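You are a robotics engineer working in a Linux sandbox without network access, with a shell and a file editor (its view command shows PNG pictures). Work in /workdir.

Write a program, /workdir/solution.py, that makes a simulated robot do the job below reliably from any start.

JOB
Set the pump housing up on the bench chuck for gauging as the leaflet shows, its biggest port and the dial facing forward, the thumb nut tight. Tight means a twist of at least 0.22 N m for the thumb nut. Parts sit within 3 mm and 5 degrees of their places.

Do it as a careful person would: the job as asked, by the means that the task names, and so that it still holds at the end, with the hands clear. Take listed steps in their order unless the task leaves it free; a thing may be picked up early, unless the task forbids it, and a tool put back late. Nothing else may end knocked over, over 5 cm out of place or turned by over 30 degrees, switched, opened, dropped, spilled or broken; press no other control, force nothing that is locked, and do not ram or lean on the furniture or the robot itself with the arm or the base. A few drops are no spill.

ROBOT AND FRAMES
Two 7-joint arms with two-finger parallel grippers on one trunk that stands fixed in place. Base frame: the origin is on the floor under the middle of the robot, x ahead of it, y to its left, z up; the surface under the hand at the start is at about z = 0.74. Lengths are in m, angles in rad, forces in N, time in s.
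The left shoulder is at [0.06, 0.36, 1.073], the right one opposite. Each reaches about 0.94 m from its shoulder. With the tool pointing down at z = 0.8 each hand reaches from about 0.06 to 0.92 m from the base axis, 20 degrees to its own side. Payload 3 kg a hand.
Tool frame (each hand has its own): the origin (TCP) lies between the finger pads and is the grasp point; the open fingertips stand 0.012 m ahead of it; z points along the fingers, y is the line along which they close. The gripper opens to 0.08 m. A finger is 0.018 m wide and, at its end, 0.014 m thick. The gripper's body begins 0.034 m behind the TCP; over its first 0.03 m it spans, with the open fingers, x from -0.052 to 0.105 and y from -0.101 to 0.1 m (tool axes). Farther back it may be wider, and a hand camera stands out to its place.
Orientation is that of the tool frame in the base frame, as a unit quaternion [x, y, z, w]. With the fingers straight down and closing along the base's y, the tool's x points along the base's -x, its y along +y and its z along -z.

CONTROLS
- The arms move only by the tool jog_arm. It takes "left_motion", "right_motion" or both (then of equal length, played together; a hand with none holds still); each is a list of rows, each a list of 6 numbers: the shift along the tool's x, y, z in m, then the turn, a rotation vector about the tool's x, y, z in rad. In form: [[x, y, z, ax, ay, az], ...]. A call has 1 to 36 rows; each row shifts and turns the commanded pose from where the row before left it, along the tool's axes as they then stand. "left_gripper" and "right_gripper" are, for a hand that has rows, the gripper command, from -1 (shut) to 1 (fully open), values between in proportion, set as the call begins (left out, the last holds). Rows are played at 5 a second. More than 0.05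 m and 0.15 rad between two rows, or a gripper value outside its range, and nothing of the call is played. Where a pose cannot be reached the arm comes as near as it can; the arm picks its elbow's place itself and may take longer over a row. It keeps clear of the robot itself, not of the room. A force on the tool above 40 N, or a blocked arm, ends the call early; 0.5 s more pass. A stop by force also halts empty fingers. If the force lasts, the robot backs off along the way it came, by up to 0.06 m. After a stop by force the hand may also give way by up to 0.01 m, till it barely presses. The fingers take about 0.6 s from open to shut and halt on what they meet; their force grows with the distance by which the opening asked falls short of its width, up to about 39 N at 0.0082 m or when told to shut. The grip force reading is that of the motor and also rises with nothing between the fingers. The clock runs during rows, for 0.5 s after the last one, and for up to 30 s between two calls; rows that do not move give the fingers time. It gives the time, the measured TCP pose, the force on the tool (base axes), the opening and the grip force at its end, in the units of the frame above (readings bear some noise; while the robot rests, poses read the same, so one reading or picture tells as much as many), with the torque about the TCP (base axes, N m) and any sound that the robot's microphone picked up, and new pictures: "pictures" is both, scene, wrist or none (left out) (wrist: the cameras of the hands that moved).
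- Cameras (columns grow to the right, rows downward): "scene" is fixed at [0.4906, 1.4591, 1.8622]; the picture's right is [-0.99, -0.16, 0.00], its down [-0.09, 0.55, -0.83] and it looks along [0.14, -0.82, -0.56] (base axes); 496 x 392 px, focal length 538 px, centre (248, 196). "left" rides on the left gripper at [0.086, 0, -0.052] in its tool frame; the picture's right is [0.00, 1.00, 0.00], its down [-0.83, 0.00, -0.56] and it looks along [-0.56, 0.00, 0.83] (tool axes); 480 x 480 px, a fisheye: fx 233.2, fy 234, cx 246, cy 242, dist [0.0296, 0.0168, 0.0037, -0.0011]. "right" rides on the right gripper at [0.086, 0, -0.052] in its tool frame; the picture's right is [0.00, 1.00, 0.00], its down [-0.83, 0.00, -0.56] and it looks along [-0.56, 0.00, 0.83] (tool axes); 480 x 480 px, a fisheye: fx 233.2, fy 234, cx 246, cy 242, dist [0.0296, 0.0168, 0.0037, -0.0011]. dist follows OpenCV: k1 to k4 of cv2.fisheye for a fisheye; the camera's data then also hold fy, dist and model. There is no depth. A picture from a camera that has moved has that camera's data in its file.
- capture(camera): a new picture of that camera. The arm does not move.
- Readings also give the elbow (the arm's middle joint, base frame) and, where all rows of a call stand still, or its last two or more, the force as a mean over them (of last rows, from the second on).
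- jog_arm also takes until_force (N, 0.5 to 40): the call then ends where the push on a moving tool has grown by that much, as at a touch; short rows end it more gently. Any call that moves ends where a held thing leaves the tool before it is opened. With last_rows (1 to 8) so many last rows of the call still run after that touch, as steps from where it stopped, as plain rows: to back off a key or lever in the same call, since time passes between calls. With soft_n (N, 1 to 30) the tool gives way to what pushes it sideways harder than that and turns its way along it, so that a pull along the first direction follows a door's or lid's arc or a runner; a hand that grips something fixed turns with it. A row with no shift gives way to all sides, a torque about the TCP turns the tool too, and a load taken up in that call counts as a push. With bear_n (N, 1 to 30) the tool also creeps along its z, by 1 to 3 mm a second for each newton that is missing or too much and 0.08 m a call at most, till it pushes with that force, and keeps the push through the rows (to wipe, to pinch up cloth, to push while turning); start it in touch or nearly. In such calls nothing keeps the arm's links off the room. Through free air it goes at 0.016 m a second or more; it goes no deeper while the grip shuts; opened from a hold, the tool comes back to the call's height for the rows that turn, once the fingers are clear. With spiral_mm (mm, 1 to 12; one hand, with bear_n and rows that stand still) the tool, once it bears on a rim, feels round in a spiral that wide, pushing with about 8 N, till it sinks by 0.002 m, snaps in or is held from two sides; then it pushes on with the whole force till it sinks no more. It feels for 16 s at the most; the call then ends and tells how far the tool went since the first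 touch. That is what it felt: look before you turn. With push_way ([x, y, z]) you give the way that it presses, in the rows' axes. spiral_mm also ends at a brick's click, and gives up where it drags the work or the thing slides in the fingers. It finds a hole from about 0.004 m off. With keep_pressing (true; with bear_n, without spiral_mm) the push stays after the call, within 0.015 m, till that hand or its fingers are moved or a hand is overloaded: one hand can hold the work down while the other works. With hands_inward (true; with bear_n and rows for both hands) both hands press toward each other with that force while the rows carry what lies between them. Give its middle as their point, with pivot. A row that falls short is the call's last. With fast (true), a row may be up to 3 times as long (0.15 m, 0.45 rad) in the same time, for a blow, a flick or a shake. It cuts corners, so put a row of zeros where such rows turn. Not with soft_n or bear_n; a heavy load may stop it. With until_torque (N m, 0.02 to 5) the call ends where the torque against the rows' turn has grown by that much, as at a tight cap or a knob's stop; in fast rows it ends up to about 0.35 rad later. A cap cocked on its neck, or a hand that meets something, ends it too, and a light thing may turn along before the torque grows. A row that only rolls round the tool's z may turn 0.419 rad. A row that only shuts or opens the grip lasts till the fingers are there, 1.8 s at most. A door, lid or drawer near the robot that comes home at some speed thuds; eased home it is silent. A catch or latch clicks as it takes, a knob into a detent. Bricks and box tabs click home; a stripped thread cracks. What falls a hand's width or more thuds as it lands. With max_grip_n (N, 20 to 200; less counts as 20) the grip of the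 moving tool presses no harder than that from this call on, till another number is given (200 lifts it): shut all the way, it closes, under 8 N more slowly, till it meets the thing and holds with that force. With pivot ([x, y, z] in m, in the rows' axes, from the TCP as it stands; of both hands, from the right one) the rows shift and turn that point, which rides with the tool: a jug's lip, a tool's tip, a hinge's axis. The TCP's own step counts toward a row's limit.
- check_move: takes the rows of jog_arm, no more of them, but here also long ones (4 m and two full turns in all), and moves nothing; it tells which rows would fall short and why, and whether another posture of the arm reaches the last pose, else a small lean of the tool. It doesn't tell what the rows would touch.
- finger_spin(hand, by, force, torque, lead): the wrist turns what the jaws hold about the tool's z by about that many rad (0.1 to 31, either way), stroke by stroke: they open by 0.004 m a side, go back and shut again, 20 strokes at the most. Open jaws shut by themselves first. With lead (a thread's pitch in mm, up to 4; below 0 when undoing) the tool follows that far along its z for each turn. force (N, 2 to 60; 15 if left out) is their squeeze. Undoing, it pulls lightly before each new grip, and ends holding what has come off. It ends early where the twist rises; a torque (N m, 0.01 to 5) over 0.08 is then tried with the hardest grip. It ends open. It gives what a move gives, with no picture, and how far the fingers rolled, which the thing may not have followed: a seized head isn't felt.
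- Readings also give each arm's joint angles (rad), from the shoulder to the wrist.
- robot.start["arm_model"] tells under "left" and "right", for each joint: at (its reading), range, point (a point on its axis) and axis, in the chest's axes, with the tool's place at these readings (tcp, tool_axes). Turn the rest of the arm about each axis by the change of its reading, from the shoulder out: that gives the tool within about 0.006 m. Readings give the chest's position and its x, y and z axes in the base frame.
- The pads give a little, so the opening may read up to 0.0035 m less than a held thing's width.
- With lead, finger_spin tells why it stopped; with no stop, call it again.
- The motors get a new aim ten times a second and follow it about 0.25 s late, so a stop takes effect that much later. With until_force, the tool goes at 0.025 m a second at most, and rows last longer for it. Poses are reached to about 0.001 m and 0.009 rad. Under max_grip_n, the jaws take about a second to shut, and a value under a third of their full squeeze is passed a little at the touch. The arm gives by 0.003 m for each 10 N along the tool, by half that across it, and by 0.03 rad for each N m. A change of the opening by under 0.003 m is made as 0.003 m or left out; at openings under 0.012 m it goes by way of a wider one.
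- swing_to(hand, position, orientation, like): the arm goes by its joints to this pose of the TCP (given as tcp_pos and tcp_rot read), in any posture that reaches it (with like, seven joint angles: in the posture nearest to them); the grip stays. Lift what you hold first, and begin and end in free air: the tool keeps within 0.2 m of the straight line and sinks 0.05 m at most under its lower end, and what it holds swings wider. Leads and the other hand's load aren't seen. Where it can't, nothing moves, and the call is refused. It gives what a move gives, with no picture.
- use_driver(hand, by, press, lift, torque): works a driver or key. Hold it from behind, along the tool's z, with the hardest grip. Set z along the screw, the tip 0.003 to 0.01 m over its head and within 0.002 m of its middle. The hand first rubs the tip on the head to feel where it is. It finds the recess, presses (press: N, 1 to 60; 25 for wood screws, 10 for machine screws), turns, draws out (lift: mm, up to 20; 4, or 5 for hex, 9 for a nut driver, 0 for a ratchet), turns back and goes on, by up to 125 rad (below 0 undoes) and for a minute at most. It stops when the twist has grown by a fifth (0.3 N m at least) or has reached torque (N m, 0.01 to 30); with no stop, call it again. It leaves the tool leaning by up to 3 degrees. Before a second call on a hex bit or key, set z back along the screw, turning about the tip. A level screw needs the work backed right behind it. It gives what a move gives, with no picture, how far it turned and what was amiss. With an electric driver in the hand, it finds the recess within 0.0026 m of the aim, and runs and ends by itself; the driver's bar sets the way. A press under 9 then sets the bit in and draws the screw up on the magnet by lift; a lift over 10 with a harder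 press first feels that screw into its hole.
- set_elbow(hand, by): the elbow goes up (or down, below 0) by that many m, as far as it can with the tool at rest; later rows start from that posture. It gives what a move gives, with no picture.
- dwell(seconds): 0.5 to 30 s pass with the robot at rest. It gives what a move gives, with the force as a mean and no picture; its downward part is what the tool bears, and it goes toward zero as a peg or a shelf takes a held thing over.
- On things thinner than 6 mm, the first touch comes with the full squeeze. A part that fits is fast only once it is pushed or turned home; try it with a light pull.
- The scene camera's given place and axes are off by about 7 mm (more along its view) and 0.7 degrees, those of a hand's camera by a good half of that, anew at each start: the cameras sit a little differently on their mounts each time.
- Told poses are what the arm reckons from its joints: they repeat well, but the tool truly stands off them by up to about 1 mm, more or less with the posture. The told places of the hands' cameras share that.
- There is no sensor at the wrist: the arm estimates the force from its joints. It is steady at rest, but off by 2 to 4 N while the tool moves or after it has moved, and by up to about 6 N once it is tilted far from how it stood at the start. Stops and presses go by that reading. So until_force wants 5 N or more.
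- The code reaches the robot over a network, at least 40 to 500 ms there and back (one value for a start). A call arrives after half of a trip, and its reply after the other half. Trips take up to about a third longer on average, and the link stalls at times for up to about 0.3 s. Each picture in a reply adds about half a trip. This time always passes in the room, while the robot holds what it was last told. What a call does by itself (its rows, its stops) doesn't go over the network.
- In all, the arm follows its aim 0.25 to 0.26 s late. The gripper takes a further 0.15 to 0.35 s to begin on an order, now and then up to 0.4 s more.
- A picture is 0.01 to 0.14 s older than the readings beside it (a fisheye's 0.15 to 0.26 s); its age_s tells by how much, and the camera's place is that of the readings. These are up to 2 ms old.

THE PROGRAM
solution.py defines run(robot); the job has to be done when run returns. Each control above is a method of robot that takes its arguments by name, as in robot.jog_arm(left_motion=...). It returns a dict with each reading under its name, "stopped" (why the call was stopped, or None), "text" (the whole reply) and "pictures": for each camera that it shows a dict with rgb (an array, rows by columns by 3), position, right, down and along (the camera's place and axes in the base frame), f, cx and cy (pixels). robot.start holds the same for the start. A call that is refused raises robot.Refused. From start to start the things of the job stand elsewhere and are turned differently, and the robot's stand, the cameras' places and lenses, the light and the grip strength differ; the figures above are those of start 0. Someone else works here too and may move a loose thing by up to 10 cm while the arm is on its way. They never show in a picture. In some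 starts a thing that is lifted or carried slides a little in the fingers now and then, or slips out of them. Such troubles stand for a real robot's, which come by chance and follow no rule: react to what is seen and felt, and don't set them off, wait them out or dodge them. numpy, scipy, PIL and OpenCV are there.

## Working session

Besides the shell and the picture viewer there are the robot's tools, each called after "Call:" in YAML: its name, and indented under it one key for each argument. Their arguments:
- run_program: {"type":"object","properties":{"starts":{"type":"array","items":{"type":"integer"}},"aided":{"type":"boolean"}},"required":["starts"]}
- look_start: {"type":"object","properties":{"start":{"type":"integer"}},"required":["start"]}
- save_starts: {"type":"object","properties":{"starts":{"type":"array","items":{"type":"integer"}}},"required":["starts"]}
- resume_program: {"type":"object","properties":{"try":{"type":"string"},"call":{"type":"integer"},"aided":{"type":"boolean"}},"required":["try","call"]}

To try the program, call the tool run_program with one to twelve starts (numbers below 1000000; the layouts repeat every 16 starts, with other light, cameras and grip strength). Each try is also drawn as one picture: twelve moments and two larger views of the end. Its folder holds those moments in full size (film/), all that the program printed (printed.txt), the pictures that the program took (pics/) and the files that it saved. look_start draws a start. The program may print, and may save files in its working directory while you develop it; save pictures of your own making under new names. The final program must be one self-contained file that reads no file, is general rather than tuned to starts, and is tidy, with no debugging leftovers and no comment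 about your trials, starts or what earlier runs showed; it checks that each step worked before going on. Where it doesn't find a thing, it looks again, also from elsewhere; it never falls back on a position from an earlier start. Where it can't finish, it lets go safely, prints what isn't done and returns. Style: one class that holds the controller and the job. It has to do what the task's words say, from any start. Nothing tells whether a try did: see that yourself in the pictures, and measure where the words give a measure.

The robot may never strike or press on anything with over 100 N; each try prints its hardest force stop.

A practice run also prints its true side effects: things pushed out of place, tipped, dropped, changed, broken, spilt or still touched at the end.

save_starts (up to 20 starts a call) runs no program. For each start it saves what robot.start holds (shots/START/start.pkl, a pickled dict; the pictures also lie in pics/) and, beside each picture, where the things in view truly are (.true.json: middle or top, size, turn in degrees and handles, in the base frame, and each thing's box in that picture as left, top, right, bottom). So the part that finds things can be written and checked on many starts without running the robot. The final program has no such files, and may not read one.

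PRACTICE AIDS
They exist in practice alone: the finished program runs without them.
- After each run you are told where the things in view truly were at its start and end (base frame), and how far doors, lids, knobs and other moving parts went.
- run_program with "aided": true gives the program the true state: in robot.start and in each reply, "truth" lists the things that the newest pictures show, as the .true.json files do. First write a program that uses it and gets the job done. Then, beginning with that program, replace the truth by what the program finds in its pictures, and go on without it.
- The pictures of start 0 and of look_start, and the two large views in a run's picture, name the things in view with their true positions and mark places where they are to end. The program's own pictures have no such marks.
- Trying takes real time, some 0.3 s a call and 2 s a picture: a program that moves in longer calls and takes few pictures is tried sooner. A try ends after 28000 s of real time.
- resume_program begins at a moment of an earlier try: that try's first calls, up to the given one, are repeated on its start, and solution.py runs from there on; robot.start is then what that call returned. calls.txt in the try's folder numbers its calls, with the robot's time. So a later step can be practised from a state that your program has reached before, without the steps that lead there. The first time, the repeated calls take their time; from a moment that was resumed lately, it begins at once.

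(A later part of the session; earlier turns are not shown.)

```bash
cd /workdir; ls; ls runs runs/008* | head -60; cat runs/008*/log.txt
```

```text
dev
pics
runs
shots
solution.py
src
start0
runs:
002_start0
003_start6
004_start8
005_start13
006_start13
008_start8

runs/008_start8:
calls.txt
film
film.png
log.pkl
log.txt
pics
printed.txt
replies.txt
solution.py
chuck 0.815 (755.7 17.2 739.2 yaw -0.3 up[-0.2 0.4 1.00])
leaflet 0.819 (988.5 193.9 740.3 yaw -6.8 up[0.1 0.0 1.00])
      view 0 call 3
      view 1 call 5
      view 2 call 7
      view 3 call 9
      view 4 call 11
      view 5 call 13
calibrated right 6 [-1.99  2.01 -8.11  5.35  7.86  5.26] (759.7 20.7 739.6 yaw -0.1 up[0.1 -0.0 1.00]) [0.9, 0.8, 0.8, 0.77, 0.84, 0.77] rough [ 0.51  0.05 -0.    0.36 -1.74  0.32  0.09  0.06 -0.02  0.42 -1.13 -1.15]
      view 6 call 15
found disc [0.01] (619.4 -63.1 739.6 yaw 0.0 up[0.0 -0.0 1.00]) truth [0.617, -0.054, 0.775] yaw -98.0 tilt 0 d [ 2.4 -9.1 -0.3]
found arm [0.82, 0.6, 0.47] (638.7 -239.2 739.7 yaw 60.6 up[0.0 0.0 1.00]) truth [0.662, -0.198, 0.747] yaw -119.0 tilt 0 d [ 0.4  0.8 -0.2]
found dial [0.76, 0.76, 0.54] (810.5 -247.3 823.4 yaw 35.1 up[-0.1 -0.1 1.00]) truth [0.81, -0.248, 0.802] yaw -55.0 tilt 0 d [ 0.2  0.5 -0.7]
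found rest [0.84, 0.84, 0.71] (810.5 -247.1 739.4 yaw 35.1 up[-0.0 -0.0 1.00]) truth [0.81, -0.247, 0.765] yaw -55.0 tilt 0 d [ 0.5 -0.1 -0.6]
found nut [0.61, 0.39, 0.34] (685.0 -300.2 739.4 yaw -0.2 up[0.0 0.0 1.00]) truth [0.686, -0.3, 0.754] yaw -104.0 tilt 0 d [-1.  -0.2 -0.5]
      view 7 call 18
      view 8 call 20
      view 9 call 22
      view 10 call 24
      view 11 call 26
      view 12 call 28
calibrated left 6 [ 0.23  2.41  1.49 -2.69  4.3  -3.34] (760.0 20.1 740.2 yaw -0.0 up[0.1 -0.0 1.00]) [0.87, 0.82, 0.86, 0.86, 0.71, 0.86] rough [ 0.03  0.48 -0.22  1.35 -0.02  0.05  0.09  0.    0.36 -0.04 -0.66 -0.04]
      view 13 call 30
found housing [0.82, 0.58, 0.55] (769.3 370.1 740.7 yaw -3.7 up[-0.0 -0.0 1.00]) truth [0.766, 0.37, 0.784] yaw -106.0 tilt 0 d [ 3.9 -0.1  0.7]
found jaw [0.87, 0.82, 0.76] (561.7 207.2 740.1 yaw 112.5 up[0.0 0.0 1.00]) truth [0.559, 0.214, 0.754] yaw -67.0 tilt 0 d [ 0.1 -0.4  0.2]
found jaw [0.82, 0.81, 0.76] (550.6 120.0 740.1 yaw 81.7 up[0.0 0.0 1.00]) truth [0.551, 0.127, 0.754] yaw -98.0 tilt 0 d [ 0.6 -0.2  0.2]
found jaw [0.76, 0.75, 0.53] (669.8 224.7 740.1 yaw 110.8 up[-0.0 0.0 1.00]) truth [0.667, 0.231, 0.754] yaw -69.0 tilt 0 d [0.4 0.2 0.2]
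PLAN jaw 0.69 pick (0.668 0.229 0.755 cam 111 z[0.00 -0.00]) place (0.776 0.048 0.828 cam -120 z[-0.00 0.00]) t 74.2
      view 14 call 33
 pregrasp 0.76 (669.9 224.9 740.5 yaw 111.0 up[-0.0 0.1 1.00]) truth [0.667, 0.231, 0.754] yaw -69.0 tilt 0 d [0.4 0.3 0.6]
 at grasp [0.63 -0.14 0.41 | -0.1 -0.1 -0.3] [-0.9, -0.7, 0.8]
      view 15 call 37
 gripped 20.8 28.0 0.7 [0.42 0.01 0.08 | 0.2 -0.3 0.3] [-0.4, -0.2, 0.8]
      view 16 call 39
 lifted 20.8 0.69 [0.05 0.16 0.28 | 0.0 -0.3 0.2] [-0.2, 0.3, -2.2]
      view 17 call 41
    base chuck 0.86 (760.1 20.6 740.3 yaw -0.0 up[0.0 -0.2 1.00])
  hover 0.71 off [1.19 -0.14 8.38 | 0.3 0.2 0.1] grip [0.26 0.16 0.05 | -0.1 -0.4 0.1]
      view 18 call 43
    base chuck 0.84 (759.7 20.8 740.1 yaw -0.0 up[0.1 -0.3 1.00])
  hover 0.69 off [0.07 -0.36 0.70 | -0.2 0.1 0.1] grip [0.23 0.19 0.08 | -0.1 -0.4 0.1]
      view 19 call 45
    base chuck 0.83 (759.8 20.7 740.1 yaw 0.0 up[0.1 -0.2 1.00])
  hover 0.69 off [-0.19 -0.14 -0.68 | -0.2 0.1 -0.1] grip [0.32 0.17 0.05 | -0.1 -0.4 0.2]
      view 20 call 47
    base chuck 0.85 (759.8 20.3 739.9 yaw 0.1 up[0.1 -0.2 1.00])
  hover 0.68 off [0.08 0.26 0.13 | -0.1 -0.4 0.0] grip [0.24 0.16 0.09 | -0.1 -0.4 0.1]
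   stopped: stopped in row 2 (left hand): the force on the tool changed by as much as was asked; the commanded pose now lies on the row's line, as far along as the tool got
  down [0.15 0.37 0.65 | 0.4 -0.2 -0.1] [-0.8, -1.0, 2.1] [0.11, -0.06, 0.02]
  pressed [0.23 0.30 0.66 | 0.5 -0.2 0.0] [-7.0, 2.1, 10.6]
      view 21 call 52
    base chuck 0.84 (760.1 20.5 740.1 yaw 0.1 up[-0.0 -0.2 1.00])
  released 0.68 [0.45 0.18 0.45 | 0.6 -0.2 0.0] truth [0.775, 0.046, 0.827] yaw 60.0 tilt 0 d [0.4 0.3 1.2]
PLAN jaw 0.85 pick (0.551 0.123 0.757 cam 82 z[0.05 0.34]) place (0.726 0.020 0.831 cam -0 z[0.34 0.00]) t 116.2
      view 22 call 55
 pregrasp 0.8 (550.4 119.8 740.2 yaw 81.8 up[0.0 0.1 1.00]) truth [0.551, 0.127, 0.754] yaw -98.0 tilt 0 d [ 0.4 -0.4  0.3]
 at grasp [0.15 -0.46 0.69 | 0.1 0.2 -0.1] [0.1, 0.3, 2.0]
      view 23 call 59
 gripped 20.8 28.1 0.77 [0.22 0.33 0.06 | -0.4 -0.8 -0.1] [-0.5, 0.3, 1.9]
      view 24 call 61
 lifted 20.8 0.69 [-0.13 0.35 0.18 | -0.4 -1.0 -0.2] [0.7, 0.3, -3.2]
      view 25 call 63
    base chuck 0.82 (759.7 19.7 740.0 yaw 0.0 up[0.1 0.1 1.00])
  hover 0.74 off [-0.70 0.60 8.51 | 0.1 -0.3 0.1] grip [-0.28 0.26 0.31 | -0.3 -1.0 -0.0]
      view 26 call 65
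    base chuck 0.82 (759.6 19.8 740.2 yaw -0.0 up[0.1 -0.0 1.00])
  hover 0.76 off [0.24 -0.51 -0.38 | 0.2 -0.2 -0.5] grip [-0.26 0.21 0.31 | -0.3 -1.0 0.1]
      view 27 call 67
    base chuck 0.83 (759.6 19.9 740.2 yaw -0.0 up[0.1 -0.0 1.00])
  hover 0.77 off [-0.19 0.53 -0.00 | 0.0 0.4 0.2] grip [-0.43 0.27 0.37 | -0.3 -1.1 -0.1]
      view 28 call 69
    base chuck 0.82 (759.7 20.1 740.1 yaw 0.1 up[0.1 -0.1 1.00])
  hover 0.75 off [0.47 0.29 -0.31 | 0.2 -0.0 0.3] grip [-0.46 0.26 0.39 | -0.2 -1.1 -0.1]
   stopped: stopped in row 2 (left hand): the force on the tool changed by as much as was asked; the commanded pose now lies on the row's line, as far along as the tool got
  down [-0.57 -0.20 7.40 | -0.2 0.1 -0.3] [-1.1, -0.6, -0.7] [0.15, 0.13, 0.04]
  spiral [-0.86 0.22 -0.44 | -0.4 -0.6 -0.2] t: 162.3
left_tcp_pos: [0.7246, 0.0204, 0.831]
left_tcp_rot: [0.982, -0.001, 0.187, 0.001]
left_ft_force: [9.6, -4.7, 5.1]
left_mean force: [0.9, 0.38, 6.61]
left_torque: [0.2, 0.03, 0.08]
left_width:
  pressed [-0.86 0.20 -0.53 | -0.5 -0.6 -0.3] [7.6, -3.4, 11.3]
      view 29 call 76
    base chuck 0.8 (759.7 20.0 740.0 yaw 0.0 up[0.2 -0.1 1.00])
  released 0.74 [-0.77 0.17 -0.44 | -0.0 1.2 -0.1] truth [0.73, 0.02, 0.827] yaw 180.0 tilt 0 d [-0.7  0.   0.1]
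PLAN jaw 1.68 pick (0.559 0.213 0.758 cam 113 z[0.07 -0.16]) place (0.775 -0.007 0.831 cam 120 z[0.08 -0.15]) t 168.4
      view 30 call 79
 pregrasp 0.68 (561.7 207.2 740.5 yaw 112.9 up[-0.0 0.1 1.00]) truth [0.559, 0.214, 0.754] yaw -67.0 tilt 0 d [ 0.1 -0.5  0.5]
 at grasp [0.05 0.38 -0.25 | 0.1 0.1 -0.2] [-0.3, 0.8, 0.7]
      view 31 call 83
 gripped 20.8 28.6 0.74 [-0.31 0.24 -1.12 | -0.2 -1.1 0.0] [0.7, 0.1, 0.2]
      view 32 call 85
 lifted 20.8 0.65 [-0.25 0.35 -0.99 | -0.4 -0.6 -0.1] [0.2, 0.4, -2.2]
      view 33 call 87
    base chuck 0.66 (760.6 20.0 740.0 yaw 0.0 up[0.0 -0.1 1.00])
  hover 0.7 off [-1.43 1.04 8.07 | 0.7 0.1 -0.1] grip [0.94 0.48 -1.71 | -0.5 0.2 -0.1]
      view 34 call 89
    base chuck 0.58 (760.4 20.0 740.0 yaw -0.0 up[0.1 -0.1 1.00])
  hover 0.68 off [-0.06 0.46 0.99 | 0.2 -0.0 -0.1] grip [1.18 0.52 -1.85 | -0.6 0.2 -0.1]
      view 35 call 91
    base chuck 0.58 (760.1 19.9 739.7 yaw 0.0 up[0.2 -0.1 1.00])
  hover 0.69 off [0.20 -0.08 -0.27 | 0.2 0.1 -0.0] grip [1.16 0.50 -1.83 | -0.5 0.2 -0.2]
   stopped: stopped in row 2 (left hand): the force on the tool changed by as much as was asked; the commanded pose now lies on the row's line, as far along as the tool got
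  down [0.26 0.61 11.17 | -0.3 -0.0 0.4] [0.4, 0.1, -1.0] [0.13, 0.14, 0.04]
   stopped: stopped in row 5 (left hand): it sank and bears again, or is held from two sides; the commanded pose is now the measured one
  spiral [-0.62 1.76 1.85 | 0.2 -0.4 0.5] t: 195.9
left_tcp_pos: [0.7754, -0.0067, 0.8308]
left_tcp_rot: [0.496, 0.864, -0.044, 0.076]
left_ft_force: [-0.8, 1.3, 0.4]
left_mean force: [-1.58, 1.77, 4.09]
left_torque: [-0.06, -0.04, 0.14]
left
  pressed [-0.49 1.75 1.86 | 0.2 -0.5 0.5] [-3.2, 2.1, 8.9]
      view 36 call 97
    base chuck 0.7 (760.0 19.9 740.0 yaw -0.0 up[0.1 0.1 1.00])
  released 0.66 [-0.20 0.53 1.11 | -0.3 -0.4 0.2] truth [0.775, -0.006, 0.827] yaw -60.0 tilt 0 d [-0.2  0.5  1.6]
PLAN housing 0.52 pick (0.747 0.406 0.819 cam -149 z[-0.15 -0.09]) place (0.736 0.054 0.908 cam -145 z[-0.14 -0.10]) t 202.4
      view 37 call 100
 pregrasp 0.81 (768.8 370.9 740.6 yaw -3.7 up[0.1 -0.1 1.00]) truth [0.766, 0.37, 0.784] yaw -106.0 tilt 0 d [3.4 0.6 0.6]
 at grasp [-0.43 0.56 -0.31 | 0.3 0.1 0.0] [-0.2, -0.7, 0.8]
      view 38 call 104
 gripped 11.8 28.2 0.8 [0.69 0.52 -0.18 | -0.1 0.0 0.8] [0.9, -1.1, 0.3]
      view 39 call 106
 lifted 11.8 0.79 [0.40 1.47 0.35 | -0.8 0.0 0.4] [-0.3, -0.2, -11.9]
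   SOUND heard thud
   stopped: stopped in row 7 (left hand): the held thing left the tool; the commanded pose is now the measured one
      view 40 call 108
    base chuck 0.22 (761.0 20.8 740.2 yaw -0.1 up[-0.1 -0.0 1.00])
  hover 0.07 off [-4.89 323.94 33.36 | -3.8 7.0 -4.6] grip [14.20 1.24 -1.38 | -0.7 7.9 0.9]
      view 41 call 110
    base chuck 0.48 (760.3 20.5 739.9 yaw 0.1 up[-0.0 -0.0 1.00])
  hover 0.1 off [1.66 1.60 -0.58 | 1.1 -1.7 -0.4] grip [11.55 0.62 -1.40 | -0.3 5.7 0.9]
      view 42 call 112
    base chuck 0.47 (760.2 20.6 739.7 yaw 0.0 up[-0.0 -0.0 1.00])
  hover 0.09 off [1.59 1.45 2.37 | 0.8 -1.3 0.2] grip [9.58 0.98 -3.24 | -0.5 4.3 0.9]
      view 43 call 114
    base chuck 0.44 (760.2 20.5 739.8 yaw 0.1 up[-0.0 -0.1 1.00])
  hover 0.08 off [0.70 -3.54 -0.81 | -2.7 0.0 3.5] grip [10.99 -1.71 -1.86 | 2.0 5.9 -2.1]
  down [-0.86 -0.71 -3.71 | 0.0 0.1 -0.1] [-0.3, -1.5, 0.8] [0.18, -0.05, 0.12]
  pressed [-0.76 -0.71 -30.41 | 0.0 0.1 -0.1] [0.2, -0.4, 0.7]
      view 44 call 120
    base chuck 0.4 (760.1 20.7 739.4 yaw 0.1 up[0.1 -0.0 1.00])
  released 0.12 [0.75 0.77 -34.02 | 2.1 -0.7 1.6] truth [0.748, 0.455, 0.784] yaw -97.0 tilt 0 d [  13.2 -435.3   55.1]
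PLAN disc 0.35 pick (0.619 -0.063 0.800 cam -165 z[-0.33 -0.09]) place (0.760 0.018 0.889 cam -44 z[0.26 -0.20]) t 242.2
      view 45 call 124
 pregrasp 0.74 (617.7 -53.3 738.6 yaw -0.0 up[-0.0 0.0 1.00]) truth [0.617, -0.054, 0.775] yaw -98.0 tilt 0 d [ 0.7  0.7 -1.3]
 at grasp [-0.16 -0.14 -0.46 | -0.0 0.0 -0.0] [-0.6, -0.5, 0.1]
      view 46 call 128
 gripped 23.7 28.3 0.57 [-0.06 0.03 -1.91 | 0.0 -1.6 -0.1] [-0.4, -0.7, 0.3]
      view 47 call 130
 lifted 23.7 0.57 [0.04 0.06 -2.41 | -0.1 -1.9 -0.1] [-0.9, -0.6, -4.5]
      view 48 call 132
    base housing 0.05 (760.7 23.5 795.3 yaw 1.4 up[-0.6 -2.1 1.00])
  hover 0.63 off [1.68 -3.20 8.71 | -0.5 -0.6 -0.1] grip [0.99 0.02 -2.39 | -0.1 -1.4 -0.1]
      view 49 call 134
    base housing 0.07 (760.4 26.2 795.6 yaw 3.8 up[-0.5 -2.0 1.00])
  hover 0.61 off [0.01 -2.82 0.36 | -0.2 0.1 -2.0] grip [0.91 0.13 -2.24 | -0.2 -1.3 -0.2]
      view 50 call 136
    base housing 0.04 (759.1 28.6 795.8 yaw 3.7 up[-0.6 -1.9 1.00])
  hover 0.61 off [0.53 -2.01 -0.48 | 0.4 0.2 0.0] grip [1.00 0.01 -2.37 | -0.1 -1.4 -0.1]
      view 51 call 138
    base housing 0.05 (759.3 30.7 795.7 yaw 3.0 up[-0.6 -1.8 1.00])
  hover 0.64 off [-0.04 -2.64 -0.66 | -0.1 0.1 0.8] grip [0.94 0.05 -2.28 | -0.1 -1.3 -0.1]
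   stopped: stopped in row 6 (right hand): the force on the tool changed by as much as was asked; the commanded pose now lies on the row's line, as far along as the tool got
  down [0.61 -0.58 12.85 | -0.0 -0.1 -0.2] [-0.5, -0.7, -4.4] [-0.03, -0.01, 0.11]
  spiral [0.70 -0.45 12.75 | 0.4 -0.1 0.2] t: 288.9
left_tcp_pos: [0.4787, 0.3989, 1.0999]
left_tcp_rot: [-0.003, 1.0, 0.001, 0.0]
left_ft_force: [-0.6, 0.0, 0.6]
left_mean force: [-0.67, -0.69, -0.22]
left_torque: [0.02, -0.05, 0.06]
left_wid
  pressed [0.64 -0.61 12.65 | 0.1 -0.1 0.2] [1.7, 0.1, 9.2]
      view 52 call 145
    base housing 0.12 (760.2 30.8 795.6 yaw 0.3 up[-0.7 -1.8 1.00])
  released 0.79 [-0.21 -1.62 12.34 | -2.4 0.7 2.8] truth [0.76, 0.028, 0.876] yaw 25.0 tilt 0 d [-0.4  0.5  1.1]
PLAN arm 0.74 pick (0.650 -0.220 0.754 cam -119 z[-0.00 -0.00]) place (0.761 -0.054 0.979 cam -90 z[-0.00 0.00]) t 294.9
      view 53 call 148
 pregrasp 0.9 (638.7 -239.7 739.7 yaw 60.5 up[-0.0 -0.1 1.00]) truth [0.662, -0.198, 0.747] yaw -119.0 tilt 0 d [ 0.5  0.3 -0.2]
 at grasp [0.97 0.40 0.07 | -0.2 -0.0 0.0] [-0.8, -1.4, -0.6]
      view 54 call 152
 gripped 25.6 27.8 0.79 [-1.60 0.00 0.69 | -0.3 -1.3 0.2] [-0.2, -1.8, -1.0]
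      view 55 call 154
 lifted 25.6 0.77 [-2.31 0.06 1.18 | -0.5 -2.0 0.0] [0.7, -1.4, -4.0]
      view 56 call 156
    base chuck 0.69 (759.6 21.2 739.6 yaw -0.1 up[0.2 0.0 1.00])
  hover 0.79 off [1.97 -1.76 8.25 | -1.7 0.3 -0.2] grip [-1.45 0.10 0.36 | -0.7 -0.3 0.1]
      view 57 call 158
    base chuck 0.74 (759.4 21.5 739.5 yaw -0.1 up[0.1 0.0 1.00])
  hover 0.82 off [0.16 0.32 0.18 | -0.3 0.0 0.4] grip [-1.63 0.10 0.47 | -0.6 -0.2 0.1]
  down [0.27 0.28 -0.81 | -0.1 0.1 -0.1] [-1.4, 0.3, 3.3] [0.1, 0.15, 0.11]
  pressed [0.28 0.27 -0.92 | 0.2 -0.0 -0.2] [-3.0, 0.8, 10.8]
      view 58 call 163
    base chuck 0.69 (759.9 21.4 739.7 yaw -0.0 up[0.2 -0.2 1.00])
  released 0.84 [-0.25 -0.33 0.58 | -2.7 0.4 -0.1] truth [0.76, -0.028, 0.97] yaw -90.0 tilt 3 d [ 0.3 -0.1  0.4]
PLAN nut 0.39 pick (0.685 -0.300 0.760 cam 165 z[-0.00 -0.00]) place (0.761 -0.076 1.000 cam 165 z[-0.00 0.00]) t 327.6
      view 59 call 166
 pregrasp 0.58 (686.5 -299.4 739.5 yaw -0.2 up[0.0 0.0 1.00]) truth [0.686, -0.3, 0.754] yaw -104.0 tilt 0 d [ 0.5  0.6 -0.4]
 at grasp [1.05 -0.51 -0.01 | 0.1 0.1 -0.1] [0.1, -0.8, -0.9]
      view 60 call 170
 gripped 33.6 28.1 0.53 [1.23 0.28 -0.70 | 0.1 0.1 -0.2] [-0.1, -1.6, -2.0]
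      view 61 call 172
 lifted 33.6 0.56 [0.86 -0.06 -0.44 | 0.1 0.4 -0.2] [-0.3, -0.4, -2.0]
      view 62 call 174
    base chuck 0.54 (759.9 21.5 739.7 yaw -0.1 up[0.0 -0.3 1.00])
  hover 0.52 off [0.06 0.94 8.00 | -0.2 0.0 0.3] grip [1.41 -0.03 -0.84 | 0.4 0.3 -0.2]
      view 63 call 176
    base chuck 0.52 (759.8 21.4 739.6 yaw -0.0 up[0.0 -0.4 1.00])
  hover 0.46 off [-0.20 0.48 0.69 | -0.7 0.2 0.3] grip [1.99 -0.04 -1.05 | 0.8 0.3 -0.2]
      view 64 call 178
    base chuck 0.51 (759.8 21.5 739.7 yaw -0.1 up[0.0 -0.3 1.00])
  hover 0.49 off [-0.67 -0.27 0.33 | 0.2 0.4 -0.2] grip [2.35 -0.10 -1.44 | 0.6 0.4 -0.2]
      view 65 call 180
    base chuck 0.49 (760.2 21.4 739.7 yaw -0.1 up[0.0 -0.3 1.00])
  hover 0.51 off [-0.14 -0.19 -0.58 | 0.2 0.1 -0.2] grip [2.42 -0.08 -1.35 | 0.7 0.6 -0.2]
   stopped: stopped in row 2 (right hand): the force on the tool changed by as much as was asked; the commanded pose now lies on the row's line, as far along as the tool got
  down [-0.42 0.71 12.32 | -0.1 -0.0 0.3] [-1.2, 0.2, -1.4] [0.11, 0.36, -0.02]
  spin t: 421.9
left_tcp_pos: [0.4788, 0.3988, 1.0999]
left_tcp_rot: [-0.003, 1.0, 0.001, 0.0]
left_ft_force: [0.3, 0.0, 0.2]
left_mean force: [0.36, 0.04, 0.26]
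left_torque: [0.09, 0.02, -0.07]
left_width: 0.0221
left_grip_force: 0.1
left_joint angles: [0.091, -0.415, -0.166, 2.419, -0.075, 1.134, -0.023]
left_elbow: [0.0079, 0.3781, 1.3948]
right_tcp_pos: [0.7601, -0.0767, 1.0086]
right_tcp_rot: [0.68, 0.734, 0.0, 0.003]
right_ft_force: [0.1, 0.4, 0.4]
right_mean force: [-0.03, 0.34, 0.38]
right_torque: [-0.03, 0.15, 0.04]
right_width: 0.0514
right_grip_force: 0.0
right_joint angles: [0.494, 0.754, -0.173, 1.119, 0.119, 1.276, 1.827]
right_elbow: [0.3089, -0.2419, 1.248]
chest position: [-0.0002, 0.0, 1.073]
chest axes: [[1.0, 0.0, 0.0], [0.0, 1.0, 0.0], [0.0, 0.0, 1.0]]
fingers rolled: 16.93
strokes: 6
  spin t: 485.9
left_tcp_pos: [0.4788, 0.3988, 1.0999]
left_tcp_rot: [-0.003, 1.0, 0.001, 0.0]
left_ft_force: [-0.4, 0.1, 0.7]
left_mean force: [-0.31, 0.07, 0.79]
left_torque: [0.01, 0.0, -0.1]
left_width: 0.0221
left_grip_force: 0.2
left_joint angles: [0.091, -0.415, -0.166, 2.419, -0.075, 1.134, -0.024]
left_elbow: [0.0079, 0.3781, 1.3948]
right_tcp_pos: [0.7599, -0.0764, 1.0058]
right_tcp_rot: [0.682, 0.731, -0.007, 0.0]
right_ft_force: [0.3, 0.4, -0.4]
right_mean force: [0.23, 0.55, -0.47]
right_torque: [-0.06, 0.14, 0.13]
right_width: 0.0514
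right_grip_force: 0.0
right_joint angles: [0.501, 0.771, -0.185, 1.094, 0.127, 1.299, 1.833]
right_elbow: [0.312, -0.2399, 1.2429]
chest position: [-0.0002, 0.0, 1.073]
chest axes: [[1.0, 0.0, 0.0], [0.0, 1.0, 0.0], [0.0, 0.0, 1.0]]
fingers rolled: 15.708
strokes: 6
   stopped: the twist at the wrist rose to the torque asked for
  spin t: 532.6
left_tcp_pos: [0.4788, 0.3988, 1.0999]
left_tcp_rot: [-0.003, 1.0, 0.001, 0.0]
left_ft_force: [0.9, -0.2, -0.4]
left_mean force: [0.87, -0.33, -0.45]
left_torque: [0.1, 0.13, -0.07]
left_width: 0.0221
left_grip_force: 0.1
left_joint angles: [0.091, -0.415, -0.166, 2.419, -0.075, 1.134, -0.024]
left_elbow: [0.0079, 0.3781, 1.3948]
right_tcp_pos: [0.7598, -0.0769, 1.0043]
right_tcp_rot: [-0.533, 0.846, -0.003, -0.005]
right_ft_force: [-0.6, -0.4, -0.8]
right_mean force: [-0.56, -0.37, -0.87]
right_torque: [0.0, 0.01, 0.1]
right_width: 0.0517
right_grip_force: 0.0
right_joint angles: [0.251, 0.77, 0.218, 1.105, -0.166, 1.292, -0.667]
right_elbow: [0.3251, -0.274, 1.2438]
chest position: [-0.0002, 0.0, 1.073]
chest axes: [[1.0, 0.0, 0.0], [0.0, 1.0, 0.0], [0.0, 0.0, 1.0]]
fingers rolled: 6.353
strokes: 5
stopped: the twist at the wrist rose to the torque asked for
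      view 66 call 188
    base chuck 0.51 (759.2 20.9 739.5 yaw -0.0 up[0.1 -0.1 1.00])
  released 0.21 [1.31 3.22 13.02 | 1.8 -0.8 0.3] truth [0.76, -0.077, 0.993] yaw 171.0 tilt 0 d [ 0.7  3.  13. ]
PLAN dial 1.08 pick (0.811 -0.247 0.822 cam -145 z[0.14 0.10]) place (0.761 0.022 1.009 cam 180 z[0.17 0.00]) t 536.0
      view 67 call 191
 pregrasp 0.86 (810.1 -247.1 824.0 yaw 34.9 up[-0.0 -0.0 1.00]) truth [0.81, -0.248, 0.802] yaw -55.0 tilt 0 d [-0.2  0.7 -0.2]
 at grasp [0.42 -0.44 1.81 | 0.0 -0.4 -0.1] [0.1, -1.6, 0.7]
      view 68 call 195
 gripped 56.3 28.3 0.88 [0.02 -0.06 1.88 | -0.2 0.9 -0.1] [-0.2, -1.3, 1.4]
      view 69 call 197
 lifted 56.3 0.85 [0.07 -0.06 1.83 | -0.4 0.8 -0.1] [-0.3, -0.9, -1.6]
      view 70 call 199
    base arm 0.66 (759.8 -76.2 964.5 yaw 87.9 up[0.6 2.4 1.00])
  hover 0.89 off [-1.91 0.48 9.55 | -0.2 -0.1 0.3] grip [0.13 -0.05 1.77 | -0.5 0.7 -0.1]
      view 71 call 201
    base arm 0.62 (760.4 -76.0 963.9 yaw 88.0 up[0.4 2.3 1.00])
  hover 0.86 off [-1.28 -0.27 0.79 | 0.3 0.1 -0.1] grip [0.16 -0.04 1.76 | -0.5 0.8 -0.2]
      view 72 call 203
    base arm 0.59 (760.3 -76.7 964.0 yaw 88.1 up[0.3 2.2 1.00])
  hover 0.87 off [0.56 0.53 0.09 | -0.1 -0.0 -0.1] grip [0.17 -0.04 1.75 | -0.5 0.7 -0.2]
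      view 73 call 205
    base arm 0.6 (760.2 -76.7 963.9 yaw 88.1 up[0.2 2.2 1.00])
  hover 0.86 off [0.68 0.57 0.02 | -0.1 0.0 -0.1] grip [0.16 -0.04 1.76 | -0.5 0.8 -0.2]
   stopped: stopped in row 4 (right hand): the force on the tool changed by as much as was asked; the commanded pose now lies on the row's line, as far along as the tool got
  down [-0.22 -0.82 23.22 | 0.4 -0.2 -0.2] [0.2, -2.0, -1.3] [0.05, 0.09, 0.1]
   stopped: stopped in row 5 (right hand): it sank and bears again, or is held from two sides; the commanded pose is now the measured one
  spiral [-2.20 -1.72 4.92 | 0.6 -1.1 0.1] t: 569.5
left_tcp_pos: [0.4788, 0.3987, 1.0999]
left_tcp_rot: [-0.003, 1.0, 0.001, 0.0]
left_ft_force: [-0.6, -0.8, -0.2]
left_mean force: [-0.84, -0.9, -0.43]
left_torque: [0.12, -0.06, -0.15]
left_w
  pressed [-2.60 -1.62 4.72 | 0.4 -1.3 0.1] [-5.3, -1.9, 11.2]
      view 74 call 212
    base arm 0.66 (760.3 -76.3 964.1 yaw 87.6 up[0.1 2.2 1.00])
  released 0.86 [-4.15 -1.84 4.16 | 0.3 0.3 -0.2] truth [0.76, 0.02, 0.991] yaw -90.0 tilt 0 d [-0.3  0.7 -0.1]
```

```bash
cd /workdir; cat dev/t1.py dev/t2.py dev/cam.py; ls dev; ls shots/0 shots/0/pics; cat shots/0/pics/000_scene.true.json | head -80
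```

```text
import sys,time,pickle,json
sys.path.insert(0,'/workdir/dev')
exec(''.join(open(f'/workdir/src/{n}.py').read() for n in ('a_geometry','b_models','c_vision')))
from cam import mont,bright,save
np.set_printoptions(suppress=True,precision=4,linewidth=200)
def startview(s,h):
    d=pickle.load(open(f'/workdir/shots/{s}/start.pkl','rb'))
    T=frame(d[h+'_tcp_pos'],Rotation.from_quat(d[h+'_tcp_rot']).as_matrix())
    v=make_view(d['pictures'][h],T,d[h+'_width'],MOUNT)
    g=np.stack(np.meshgrid(np.linspace(0.55,0.9,40),np.linspace(-.45,.45,60),[0.74]),-1).reshape(-1,3)
    px=project(v,transform(inverse(v.camera),g)); px=px[in_picture(v,px)].astype(int)
    v.bench_tone=np.median(tones(v.image)[px[:,1],px[:,0]],0)
    return v,json.load(open(f'/workdir/shots/{s}/pics/000_{h}.true.json'))['things']
def draw(im,v,shape,T,col,k=2):
    rel=inverse(v.camera)@T; P,seen=edge_places(shape,inverse(rel)[:3,3])
    for p in project(v,transform(rel,P[seen])): cv2.circle(im,tuple((((p+.5)*k-.5)*16).astype(int)),14,col,-1,cv2.LINE_AA,4)
def yaw(T): return np.degrees(np.arctan2(T[1,0],T[0,0]))
FLAT=(10,10,0.01,0.01,0.01,10)
if __name__=='__main__':
  for k,s in SHAPES.items(): print(k,len(s.planes),len(s.skin),len(s.edges),round(s.radius,3))
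  print(len(GRIPPER.skin),len(WRIST.skin),len(finger_shape(30).skin), MOUNT)
  ims=[]
  for s in map(int,sys.argv[1:]):
    for h in ('left','right'):
        v,tr=startview(s,h); im=cv2.resize(bright(v.image),None,fx=2,fy=2); cov=[]; out=[]
        for kind in ('chuck','leaflet')+(('housing','jaw') if h=='left' else ('disc','arm','rest','dial','nut')):
            t=time.time(); sh=SHAPES[kind]
            st=np.array([level(0,0,0.74+(0.0843 if kind=='dial' else 0),a) for a in (range(0,360,6) if kind not in('disc','nut') else [0])])
            ar,wi={'chuck':((0.75,0),0.3),'leaflet':((1.05,0.1),0.3)}.get(kind,((0.72,0.22 if h=='left' else -0.2),0.3))
            r=search(v,sh,st,np.array(ar),wi,cov,FLAT,14)
            keep=[]
            for q,T in r:
                if all(np.linalg.norm(transform(T,sh.centre)-transform(U,sh.centre))>0.02 for _,U in keep): keep.append((q,T))
            n=3 if kind=='jaw' else 1
            out.append(f'{kind} {time.time()-t:.1f}s '+' '.join(f'{q:.2f}'+(f'({T[0,3]:.3f},{T[1,3]:.3f},{yaw(T):.0f})' if i<n else '') for i,(q,T) in enumerate(keep[:n+1])))
            for q,T in keep[:n]: draw(im,v,sh,T,(255,0,255)); cov.append((sh,T))
        print(s,h,' | '.join(out)); ims.append(im[140:800])
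  mont(ims,2,'a')
from t1 import *
N={'jaw':('top jaw',180),'housing':('pump housing',102.2),'disc':('setting disc',None),'arm':('gauge arm',180),'dial':('dial gauge',90),'nut':('thumb nut',None)}
res={}
for s in range(int(sys.argv[1]),int(sys.argv[2])):
    for h in ('left','right'):
        v,tr=startview(s,h); cov=[]; out=[]
        for kind in ('chuck',)+(('leaflet','housing','jaw') if h=='left' else ('disc','arm','dial','rest','nut')):
            sh=SHAPES[kind]
            st=np.array([level(0,0,0.74+(0.0843 if kind=='dial' else 0),a) for a in {'disc':[0],'nut':[0],'leaflet':range(-48,49,4)}.get(kind,range(0,360,6))])
            ar,wi={'chuck':((0.75,0),0.3),'leaflet':((1.05,0.1),0.3)}.get(kind,((0.72,0.22 if h=='left' else -0.2),0.3))
            r=search(v,sh,st,np.array(ar),wi,cov,FLAT,14)
            keep=[]
            for q,T in r:
                if all(np.linalg.norm(transform(T,sh.centre)-transform(U,sh.centre))>0.02 for _,U in keep): keep.append((q,T))
            n=3 if kind=='jaw' else 1
            for q,T in keep[:n]:
                cov.append((sh,T)); res[s,h,kind]=T
                if kind in N:
                    c=transform(T,sh.centre); t=min((t for t in tr if t['name']==N[kind][0]),key=lambda t:np.linalg.norm(t['centre']-c),default=None)
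                    if t is None: out.append(kind+' notruth'); continue
                    e=np.linalg.norm((t['centre']-c)[:2]); a=0 if N[kind][1] is None else (yaw(T)-t['yaw']-N[kind][1]+180)%360-180
                    out.append(f'{kind[:3]} {q:.2f}'+(f' BAD {e*1e3:.0f}mm {a:.0f}deg' if e>0.015 or abs(a)>8 else ''))
                else: out.append(f'{kind[:3]} {q:.2f}({T[0,3]:.3f},{T[1,3]:.3f},{yaw(T):.0f})')
            if len(keep)>n: out[-1]+=f'/{keep[n][0]:.2f}'
        print(s,h[0],' '.join(out),flush=True)
pickle.dump(res,open(f'found{sys.argv[1]}.pkl','wb'))
import numpy as np, json, pickle, cv2
from PIL import Image
class Cam:
    def __init__(s, d):
        s.d=d
        s.p=np.array(d['position'],float)
        R=np.array([d['right'],d['down'],d['along']],float).T
        u,_,v=np.linalg.svd(R); s.R=u@v
        s.fx=d['f']; s.fy=d.get('fy',d['f']); s.cx=d['cx']; s.cy=d['cy']
        s.k=d.get('dist'); s.fish=d.get('model')=='fisheye'
        s.rgb=d.get('rgb')
    def proj(s,P):
        q=(np.asarray(P,float)-s.p)@s.R
        if not s.fish:
            return np.stack([s.cx+s.fx*q[...,0]/q[...,2], s.cy+s.fy*q[...,1]/q[...,2]],-1)
        r=np.hypot(q[...,0],q[...,1])+1e-12
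        t=np.arctan2(r,q[...,2]); t2=t*t; k=s.k
        td=t*(1+t2*(k[0]+t2*(k[1]+t2*(k[2]+t2*k[3]))))
        return np.stack([s.cx+s.fx*td*q[...,0]/r, s.cy+s.fy*td*q[...,1]/r],-1)
    def ray(s,uv):
        uv=np.asarray(uv,float)
        x=(uv[...,0]-s.cx)/s.fx; y=(uv[...,1]-s.cy)/s.fy
        if not s.fish:
            d=np.stack([x,y,np.ones_like(x)],-1)
        else:
            td=np.hypot(x,y)+1e-12; t=td.copy(); k=s.k
            for _ in range(12):
                t2=t*t
                f=t*(1+t2*(k[0]+t2*(k[1]+t2*(k[2]+t2*k[3]))))-td
                g=1+t2*(3*k[0]+t2*(5*k[1]+t2*(7*k[2]+t2*9*k[3])))
                t=t-f/g
            d=np.stack([np.sin(t)*x/td,np.sin(t)*y/td,np.cos(t)],-1)
        d=d/np.linalg.norm(d,axis=-1,keepdims=True)
        return d@s.R.T
    def atz(s,uv,z):
        d=s.ray(uv); return s.p+d*((z-s.p[2])/d[...,2])[...,None]
def load(path):
    d=json.load(open(path+'.json')); d['rgb']=np.array(Image.open(path+'.png').convert('RGB')); return Cam(d)
def tri(obs):
    A=np.zeros((3,3)); b=np.zeros(3)
    for c,uv in obs:
        d=c.ray(uv); M=np.eye(3)-np.outer(d,d); A+=M; b+=M@c.p
    P=np.linalg.solve(A,b)
    return P,[np.round(c.proj(P)-uv,1).tolist() for c,uv in obs]
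def plane_view(c,origin,ux,uy,w,h,res,interp=cv2.INTER_CUBIC):
    i,j=np.meshgrid(np.arange(w),np.arange(h))
    P=np.asarray(origin)+(i[...,None]-w/2)*res*np.asarray(ux)+(j[...,None]-h/2)*res*np.asarray(uy)
    uv=c.proj(P).astype(np.float32)
    return cv2.remap(c.rgb,uv[...,0],uv[...,1],interp)
def top(c,x,y,z,size,res):
    n=int(size/res)
    return plane_view(c,[x,y,z],[0,-1,0],[-1,0,0],n,n,res)
def save(a,name): Image.fromarray(a).save('/workdir/pics/'+name+'.png')
import glob
def pics(run,h=''):
    d=glob.glob(f'/workdir/runs/{run:03d}_*')[0]
    return [load(f[:-4]) for f in sorted(glob.glob(d+f'/pics/*{h}.png'))]
def mont(ims,cols,name):
    h=max(i.shape[0] for i in ims); w=max(i.shape[1] for i in ims)
    rows=(len(ims)+cols-1)//cols
    m=np.zeros((rows*h,cols*w,3),np.uint8)
    for k,i in enumerate(ims):
        if i.ndim==2: i=np.dstack([i]*3)
        m[k//cols*h:k//cols*h+i.shape[0],k%cols*w:k%cols*w+i.shape[1]]=i
    save(m,name)
def persp(c,P,size,n=500,gain=None):
    P=np.array(P,float); a=P-c.p; a/=np.linalg.norm(a)
    up=np.array([0,0,1.]) if abs(a[2])<0.97 else np.array([1.,0,0])
    r=np.cross(a,up); r/=np.linalg.norm(r); d=np.cross(a,r)
    im=plane_view(c,P,r,d,n,n,size/n)
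    return im
def bright(im,q=99.5):
    return np.clip(255*(im/np.percentile(im,q))**0.75,0,255).astype(np.uint8)
def logs(run):
    d=glob.glob(f'/workdir/runs/{run:03d}_*')[0]
    return pickle.load(open(d+'/log.pkl','rb'))
base.py
build.py
cam.py
col.py
e1.py
e2.py
e3.py
e4.py
e5.py
edge.py
found0.pkl
found16.pkl
g1.py
g2.py
g3.py
g4.py
g5.py
g6.py
o1.txt
o2.txt
par.pkl
par2.pkl
t1.py
t2.py
shots/0:
pics
start.pkl

shots/0/pics:
000_left.json
000_left.png
000_left.true.json
000_right.json
000_right.png
000_right.true.json
000_scene.json
000_scene.png
000_scene.true.json
{"time_s": 0.0, "things": [{"name": "top jaw", "centre": [0.648, 0.136, 0.754], "size": [0.05, 0.021, 0.028], "yaw": -103.0, "tilt": 0, "foot_top_z": [0.74, 0.768], "box": [262, 244, 273, 258]}, {"name": "top jaw", "centre": [0.645, 0.24, 0.754], "size": [0.05, 0.021, 0.028], "yaw": -100.0, "tilt": 0, "foot_top_z": [0.74, 0.768], "box": [261, 265, 269, 271]}, {"name": "top jaw", "centre": [0.829, 0.204, 0.754], "size": [0.05, 0.021, 0.028], "yaw": -87.0, "tilt": 0, "foot_top_z": [0.74, 0.768], "box": [202, 252, 211, 266]}, {"name": "pump housing", "centre": [0.637, 0.36, 0.784], "size": [0.127, 0.127, 0.088], "yaw": -83.0, "tilt": 0, "foot_top_z": [0.74, 0.828], "box": [238, 269, 283, 319]}, {"name": "setting disc", "centre": [0.607, -0.072, 0.775], "size": [0.073, 0.073, 0.07], "yaw": -71.0, "tilt": 0, "foot_top_z": [0.74, 0.81], "box": [276, 198, 297, 222]}, {"name": "gauge arm", "centre": [0.696, -0.225, 0.747], "size": [0.127, 0.026, 0.014], "yaw": -65.0, "tilt": 0, "foot_top_z": [0.74, 0.754], "box": [259, 178, 275, 200]}, {"name": "dial gauge", "centre": [0.802, -0.271, 0.802], "size": [0.057, 0.023, 0.113], "yaw": -81.0, "tilt": 0, "foot_top_z": [0.745, 0.859]}, {"name": "thumb nut", "centre":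 [0.665, -0.365, 0.754], "size": [0.034, 0.034, 0.028], "yaw": -125.0, "tilt": 0, "foot_top_z": [0.74, 0.768], "box": [275, 163, 284, 173]}]}
```

View /workdir/start0/pics/000_scene.png

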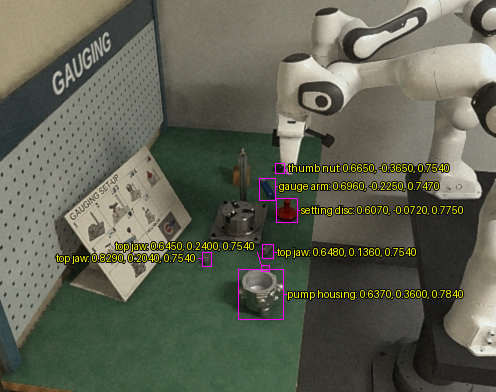

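```bash
cd /workdir; sed -n 100,112p runs/008_start8/calls.txt | cut -c1-400; awk '/^107 /,/^108 /' runs/008_start8/replies.txt | head -40
cat > solution.py <<'E'
import numpy as np
from scipy.spatial.transform import Rotation
def run(robot):
    st=[robot.start]
    def rep(tag,r):
        st[0]=r
        h=[t for t in r.get('truth') or [] if t['name']=='pump housing']
        print(tag,r['t'],r['left_tcp_pos'],r['left_width'],r['left_grip_force'],r['left_ft_force'],r['left_torque'],r.get('stopped'),r.get('heard'),[(t['centre'],t['tilt'],t['yaw']) for t in h])
    def mv(d,n):
        R=Rotation.from_quat(st[0]['left_tcp_rot']).as_matrix()
        v=[float(x) for x in R.T@np.array(d)/n]
        rep('mv',robot.jog_arm(left_motion=[v+[0,0,0]]*n,pictures='wrist'))
    print(list(robot.start.keys()))
    rep('start',robot.start)
    robot.dwell(seconds=10); rep('dwell',robot.capture(camera='left'))
    for k in range(7): mv([0,0,0.025],2)
    mv([0,-0.1,0],8); mv([0,0.1,0],4); mv([0,0,-0.15],6); mv([0,0,0.15],6)
E
```

```text
100 210.3 s capture
101 211.5 s jog_arm
102 213.2 s jog_arm
103 215.1 s jog_arm
104 215.3 s capture
105 216.7 s jog_arm
106 216.9 s capture
107 219.5 s jog_arm
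108 219.7 s capture
109 226.1 s jog_arm
110 226.3 s capture
111 227.3 s jog_arm
112 227.5 s capture
107 jog_arm {'left_motion': 25}
t: 219.5
left_tcp_pos: [0.7464, 0.3865, 0.9536]
left_tcp_rot: [-0.269, 0.959, -0.023, -0.083]
left_ft_force: [-0.3, -1.5, -1.0]
left_torque: [0.18, 0.11, 0.05]
left_width: 0.0
left_grip_force: 22.1
left_joint angles: [-0.019, 0.635, -0.052, 1.424, 0.117, 1.239, 0.435]
left_elbow: [0.314, 0.3688, 1.278]
right_tcp_pos: [0.48, -0.4001, 1.0996]
right_tcp_rot: [0.0, 1.0, 0.0, 0.0]
right_ft_force: [0.0, -0.2, -1.1]
right_torque: [0.08, 0.11, 0.1]
right_width: 0.08
right_grip_force: 0.1
right_joint angles: [-0.037, -0.405, -0.052, 2.416, -0.024, 1.131, -0.075]
right_elbow: [0.0111, -0.3629, 1.396]
left joints allow a turn about the tool's z of: [4.363, -1.745]
chest position: [-0.0003, -0.0002, 1.073]
chest axes: [[1.0, 0.0, 0.0001], [0.0, 1.0, 0.0002], [-0.0001, -0.0002, 1.0]]
heard: thud
stopped in row 7 (left hand): the held thing left the tool; the commanded pose is now the measured one

108 capture {'camera': 'left'}
```

Call:
resume_program:
  try: "008_start8"
  call: 106
  aided: true

```text
start 8: the program crashed; ended at 228 s after 2 calls; force stops 0; side effects: check housing is still touched; picture: runs/009_start8/film.png
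truly, at the start (base frame, m): top jaw middle [0.559, 0.214, 0.754], turned -67.0 degrees; top jaw middle [0.551, 0.127, 0.754], turned -98.0 degrees; top jaw middle [0.667, 0.231, 0.754], turned -69.0 degrees; pump housing middle [0.766, 0.37, 0.784], turned -106.0 degrees; setting disc middle [0.617, -0.054, 0.775], turned -98.0 degrees; gauge arm middle [0.662, -0.198, 0.747], turned -119.0 degrees; dial gauge middle [0.81, -0.248, 0.802], turned -55.0 degrees; thumb nut middle [0.686, -0.3, 0.754], turned -104.0 degrees
truly, at the end (base frame, m): top jaw middle [0.775, -0.006, 0.827], turned -60.0 degrees; top jaw middle [0.73, 0.02, 0.827], turned 180.0 degrees; top jaw middle [0.775, 0.046, 0.827], turned 60.0 degrees; pump housing middle [0.764, 0.371, 0.807], turned -107.0 degrees; setting disc middle [0.617, -0.054, 0.775], turned -98.0 degrees; gauge arm middle [0.662, -0.198, 0.747], turned -119.0 degrees; dial gauge middle [0.81, -0.248, 0.802], turned -55.0 degrees; thumb nut middle [0.686, -0.3, 0.754], turned -104.0 degrees; leaflet middle [1.085, 0.187, 0.873], turned -97.0 degrees
['stopped', 'text', 't', 'left_tcp_pos', 'left_tcp_rot', 'left_ft_force', 'left_torque', 'left_width', 'left_grip_force', 'left_joint angles', 'left_elbow', 'right_tcp_pos', 'right_tcp_rot', 'right_ft_force', 'right_torque', 'right_width', 'right_grip_force', 'right_joint angles', 'right_elbow', 'chest position', 'chest axes', 'taken', 'truth', 'pictures', 'arm_model']
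start 216.9 [0.7465, 0.4076, 0.8421] 0.0118 27.7 [-0.6, -0.3, -10.5] [0.31, 0.1, -0.06] None None [([0.765, 0.372, 0.806], 1, -107.0)]
Traceback (most recent call last):
  File "solution.py", line 15, in run
    robot.dwell(seconds=10); rep('dwell',robot.capture(camera='left'))
                             ~~~^^^^^^^^^^^^^^^^^^^^^^^^^^^^^^^^^^^^^^
  File "solution.py", line 8, in rep
    print(tag,r['t'],r['left_tcp_pos'],r['left_width'],r['left_grip_force'],r['left_ft_force'],r['left_torque'],r.get('stopped'),r.get('heard'),[(t['centre'],t['tilt'],t['yaw']) for t in h])
              ~^^^^^
KeyError: 't'
```

```bash
cd /workdir; python3 - <<'E'
s=open('solution.py').read()
s=s.replace("robot.dwell(seconds=10); rep('dwell',robot.capture(camera='left'))","rep('dwell',robot.dwell(seconds=10)); mv([0,0,0],1)")
open('solution.py','w').write(s)
E
```

```text
(no output)
```

Call:
resume_program:
  try: "008_start8"
  call: 106
  aided: true

```text
start 8: the program ran to its end; ended at 245 s after 13 calls; force stops 1, the hardest at 40 N; side effects: none; picture: runs/010_start8/film.png
truly, at the start (base frame, m): top jaw middle [0.559, 0.214, 0.754], turned -67.0 degrees; top jaw middle [0.551, 0.127, 0.754], turned -98.0 degrees; top jaw middle [0.667, 0.231, 0.754], turned -69.0 degrees; pump housing middle [0.766, 0.37, 0.784], turned -106.0 degrees; setting disc middle [0.617, -0.054, 0.775], turned -98.0 degrees; gauge arm middle [0.662, -0.198, 0.747], turned -119.0 degrees; dial gauge middle [0.81, -0.248, 0.802], turned -55.0 degrees; thumb nut middle [0.686, -0.3, 0.754], turned -104.0 degrees
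truly, at the end (base frame, m): top jaw middle [0.775, -0.006, 0.827], turned -60.0 degrees; top jaw middle [0.73, 0.02, 0.827], turned 180.0 degrees; top jaw middle [0.775, 0.046, 0.827], turned 60.0 degrees; pump housing middle [0.543, 0.495, 0.784], turned -135.0 degrees; setting disc middle [0.617, -0.054, 0.775], turned -98.0 degrees; gauge arm middle [0.662, -0.198, 0.747], turned -119.0 degrees; dial gauge middle [0.81, -0.248, 0.802], turned -55.0 degrees; thumb nut middle [0.686, -0.3, 0.754], turned -104.0 degrees; leaflet middle [1.085, 0.187, 0.873], turned -97.0 degrees
['stopped', 'text', 't', 'left_tcp_pos', 'left_tcp_rot', 'left_ft_force', 'left_torque', 'left_width', 'left_grip_force', 'left_joint angles', 'left_elbow', 'right_tcp_pos', 'right_tcp_rot', 'right_ft_force', 'right_torque', 'right_width', 'right_grip_force', 'right_joint angles', 'right_elbow', 'chest position', 'chest axes', 'taken', 'truth', 'pictures', 'arm_model']
start 216.9 [0.7468, 0.4075, 0.8419] 0.0118 27.5 [-0.6, -0.3, -10.5] [0.31, 0.1, -0.06] None None [([0.765, 0.372, 0.806], 1, -107.0)]
dwell 227.7 [0.7465, 0.4068, 0.8426] 0.0118 27.8 [-0.3, -0.4, -10.1] [0.3, 0.22, -0.02] None None [([0.764, 0.371, 0.807], 1, -107.0)]
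mv 228.6 [0.7465, 0.4068, 0.8426] 0.0118 28.2 [-0.3, -0.4, -10.2] [0.29, 0.22, -0.02] None None [([0.764, 0.371, 0.807], 1, -107.0)]
mv 229.8 [0.7466, 0.407, 0.8681] 0.0118 28.3 [-0.3, -1.3, -10.1] [0.52, 0.13, -0.08] None None [([0.764, 0.371, 0.833], 1, -107.0)]
mv 230.9 [0.7463, 0.407, 0.8929] 0.0118 28.6 [-0.2, -0.3, -11.5] [0.37, 0.23, 0.01] None None [([0.764, 0.372, 0.858], 1, -107.0)]
mv 232.1 [0.7466, 0.4074, 0.9178] 0.0118 28.2 [0.2, -1.5, -10.4] [0.62, 0.16, 0.0] None None [([0.764, 0.372, 0.882], 1, -107.0)]
mv 233.6 [0.7484, 0.4064, 0.9489] 0.0145 0.0 [-1.1, -0.9, -1.0] [0.12, -0.05, -0.11] stopped in row 2 (left hand): the force on the tool passed its limit at 40 N (the readings are from after the stop); the commanded pose is now the measured one None [([0.589, 0.503, 0.793], 171, -151.0)]
mv 234.8 [0.7477, 0.4063, 0.9695] 0.0 22.2 [-0.9, -1.4, -1.1] [0.12, -0.04, -0.12] None None [([0.543, 0.495, 0.784], 180, -135.0)]
mv 236.0 [0.7473, 0.4061, 0.9953] 0.0 21.4 [-1.0, -0.4, -0.7] [0.02, -0.09, -0.08] None None [([0.543, 0.495, 0.784], 180, -135.0)]
mv 237.2 [0.7473, 0.4058, 1.0197] 0.0 21.3 [-1.5, -0.3, -0.4] [-0.03, -0.11, -0.05] None None [([0.543, 0.495, 0.784], 180, -135.0)]
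mv 239.6 [0.7476, 0.3063, 1.0206] 0.0 21.9 [0.5, 0.6, 0.6] [-0.03, 0.14, 0.08] None None [([0.543, 0.495, 0.784], 180, -135.0)]
mv 241.1 [0.7477, 0.4056, 1.0199] 0.0 21.7 [-0.7, -1.3, -0.9] [0.19, -0.02, 0.04] None None [([0.543, 0.495, 0.784], 180, -135.0)]
mv 243.1 [0.7487, 0.4064, 0.8716] 0.0 21.9 [1.1, -0.8, 0.1] [0.03, 0.13, -0.05] None None [([0.543, 0.495, 0.784], 180, -135.0)]
mv 245.0 [0.749, 0.4059, 1.0199] 0.0 22.2 [0.7, -0.2, -0.5] [0.02, 0.09, 0.01] None None [([0.543, 0.495, 0.784], 180, -135.0)]
```

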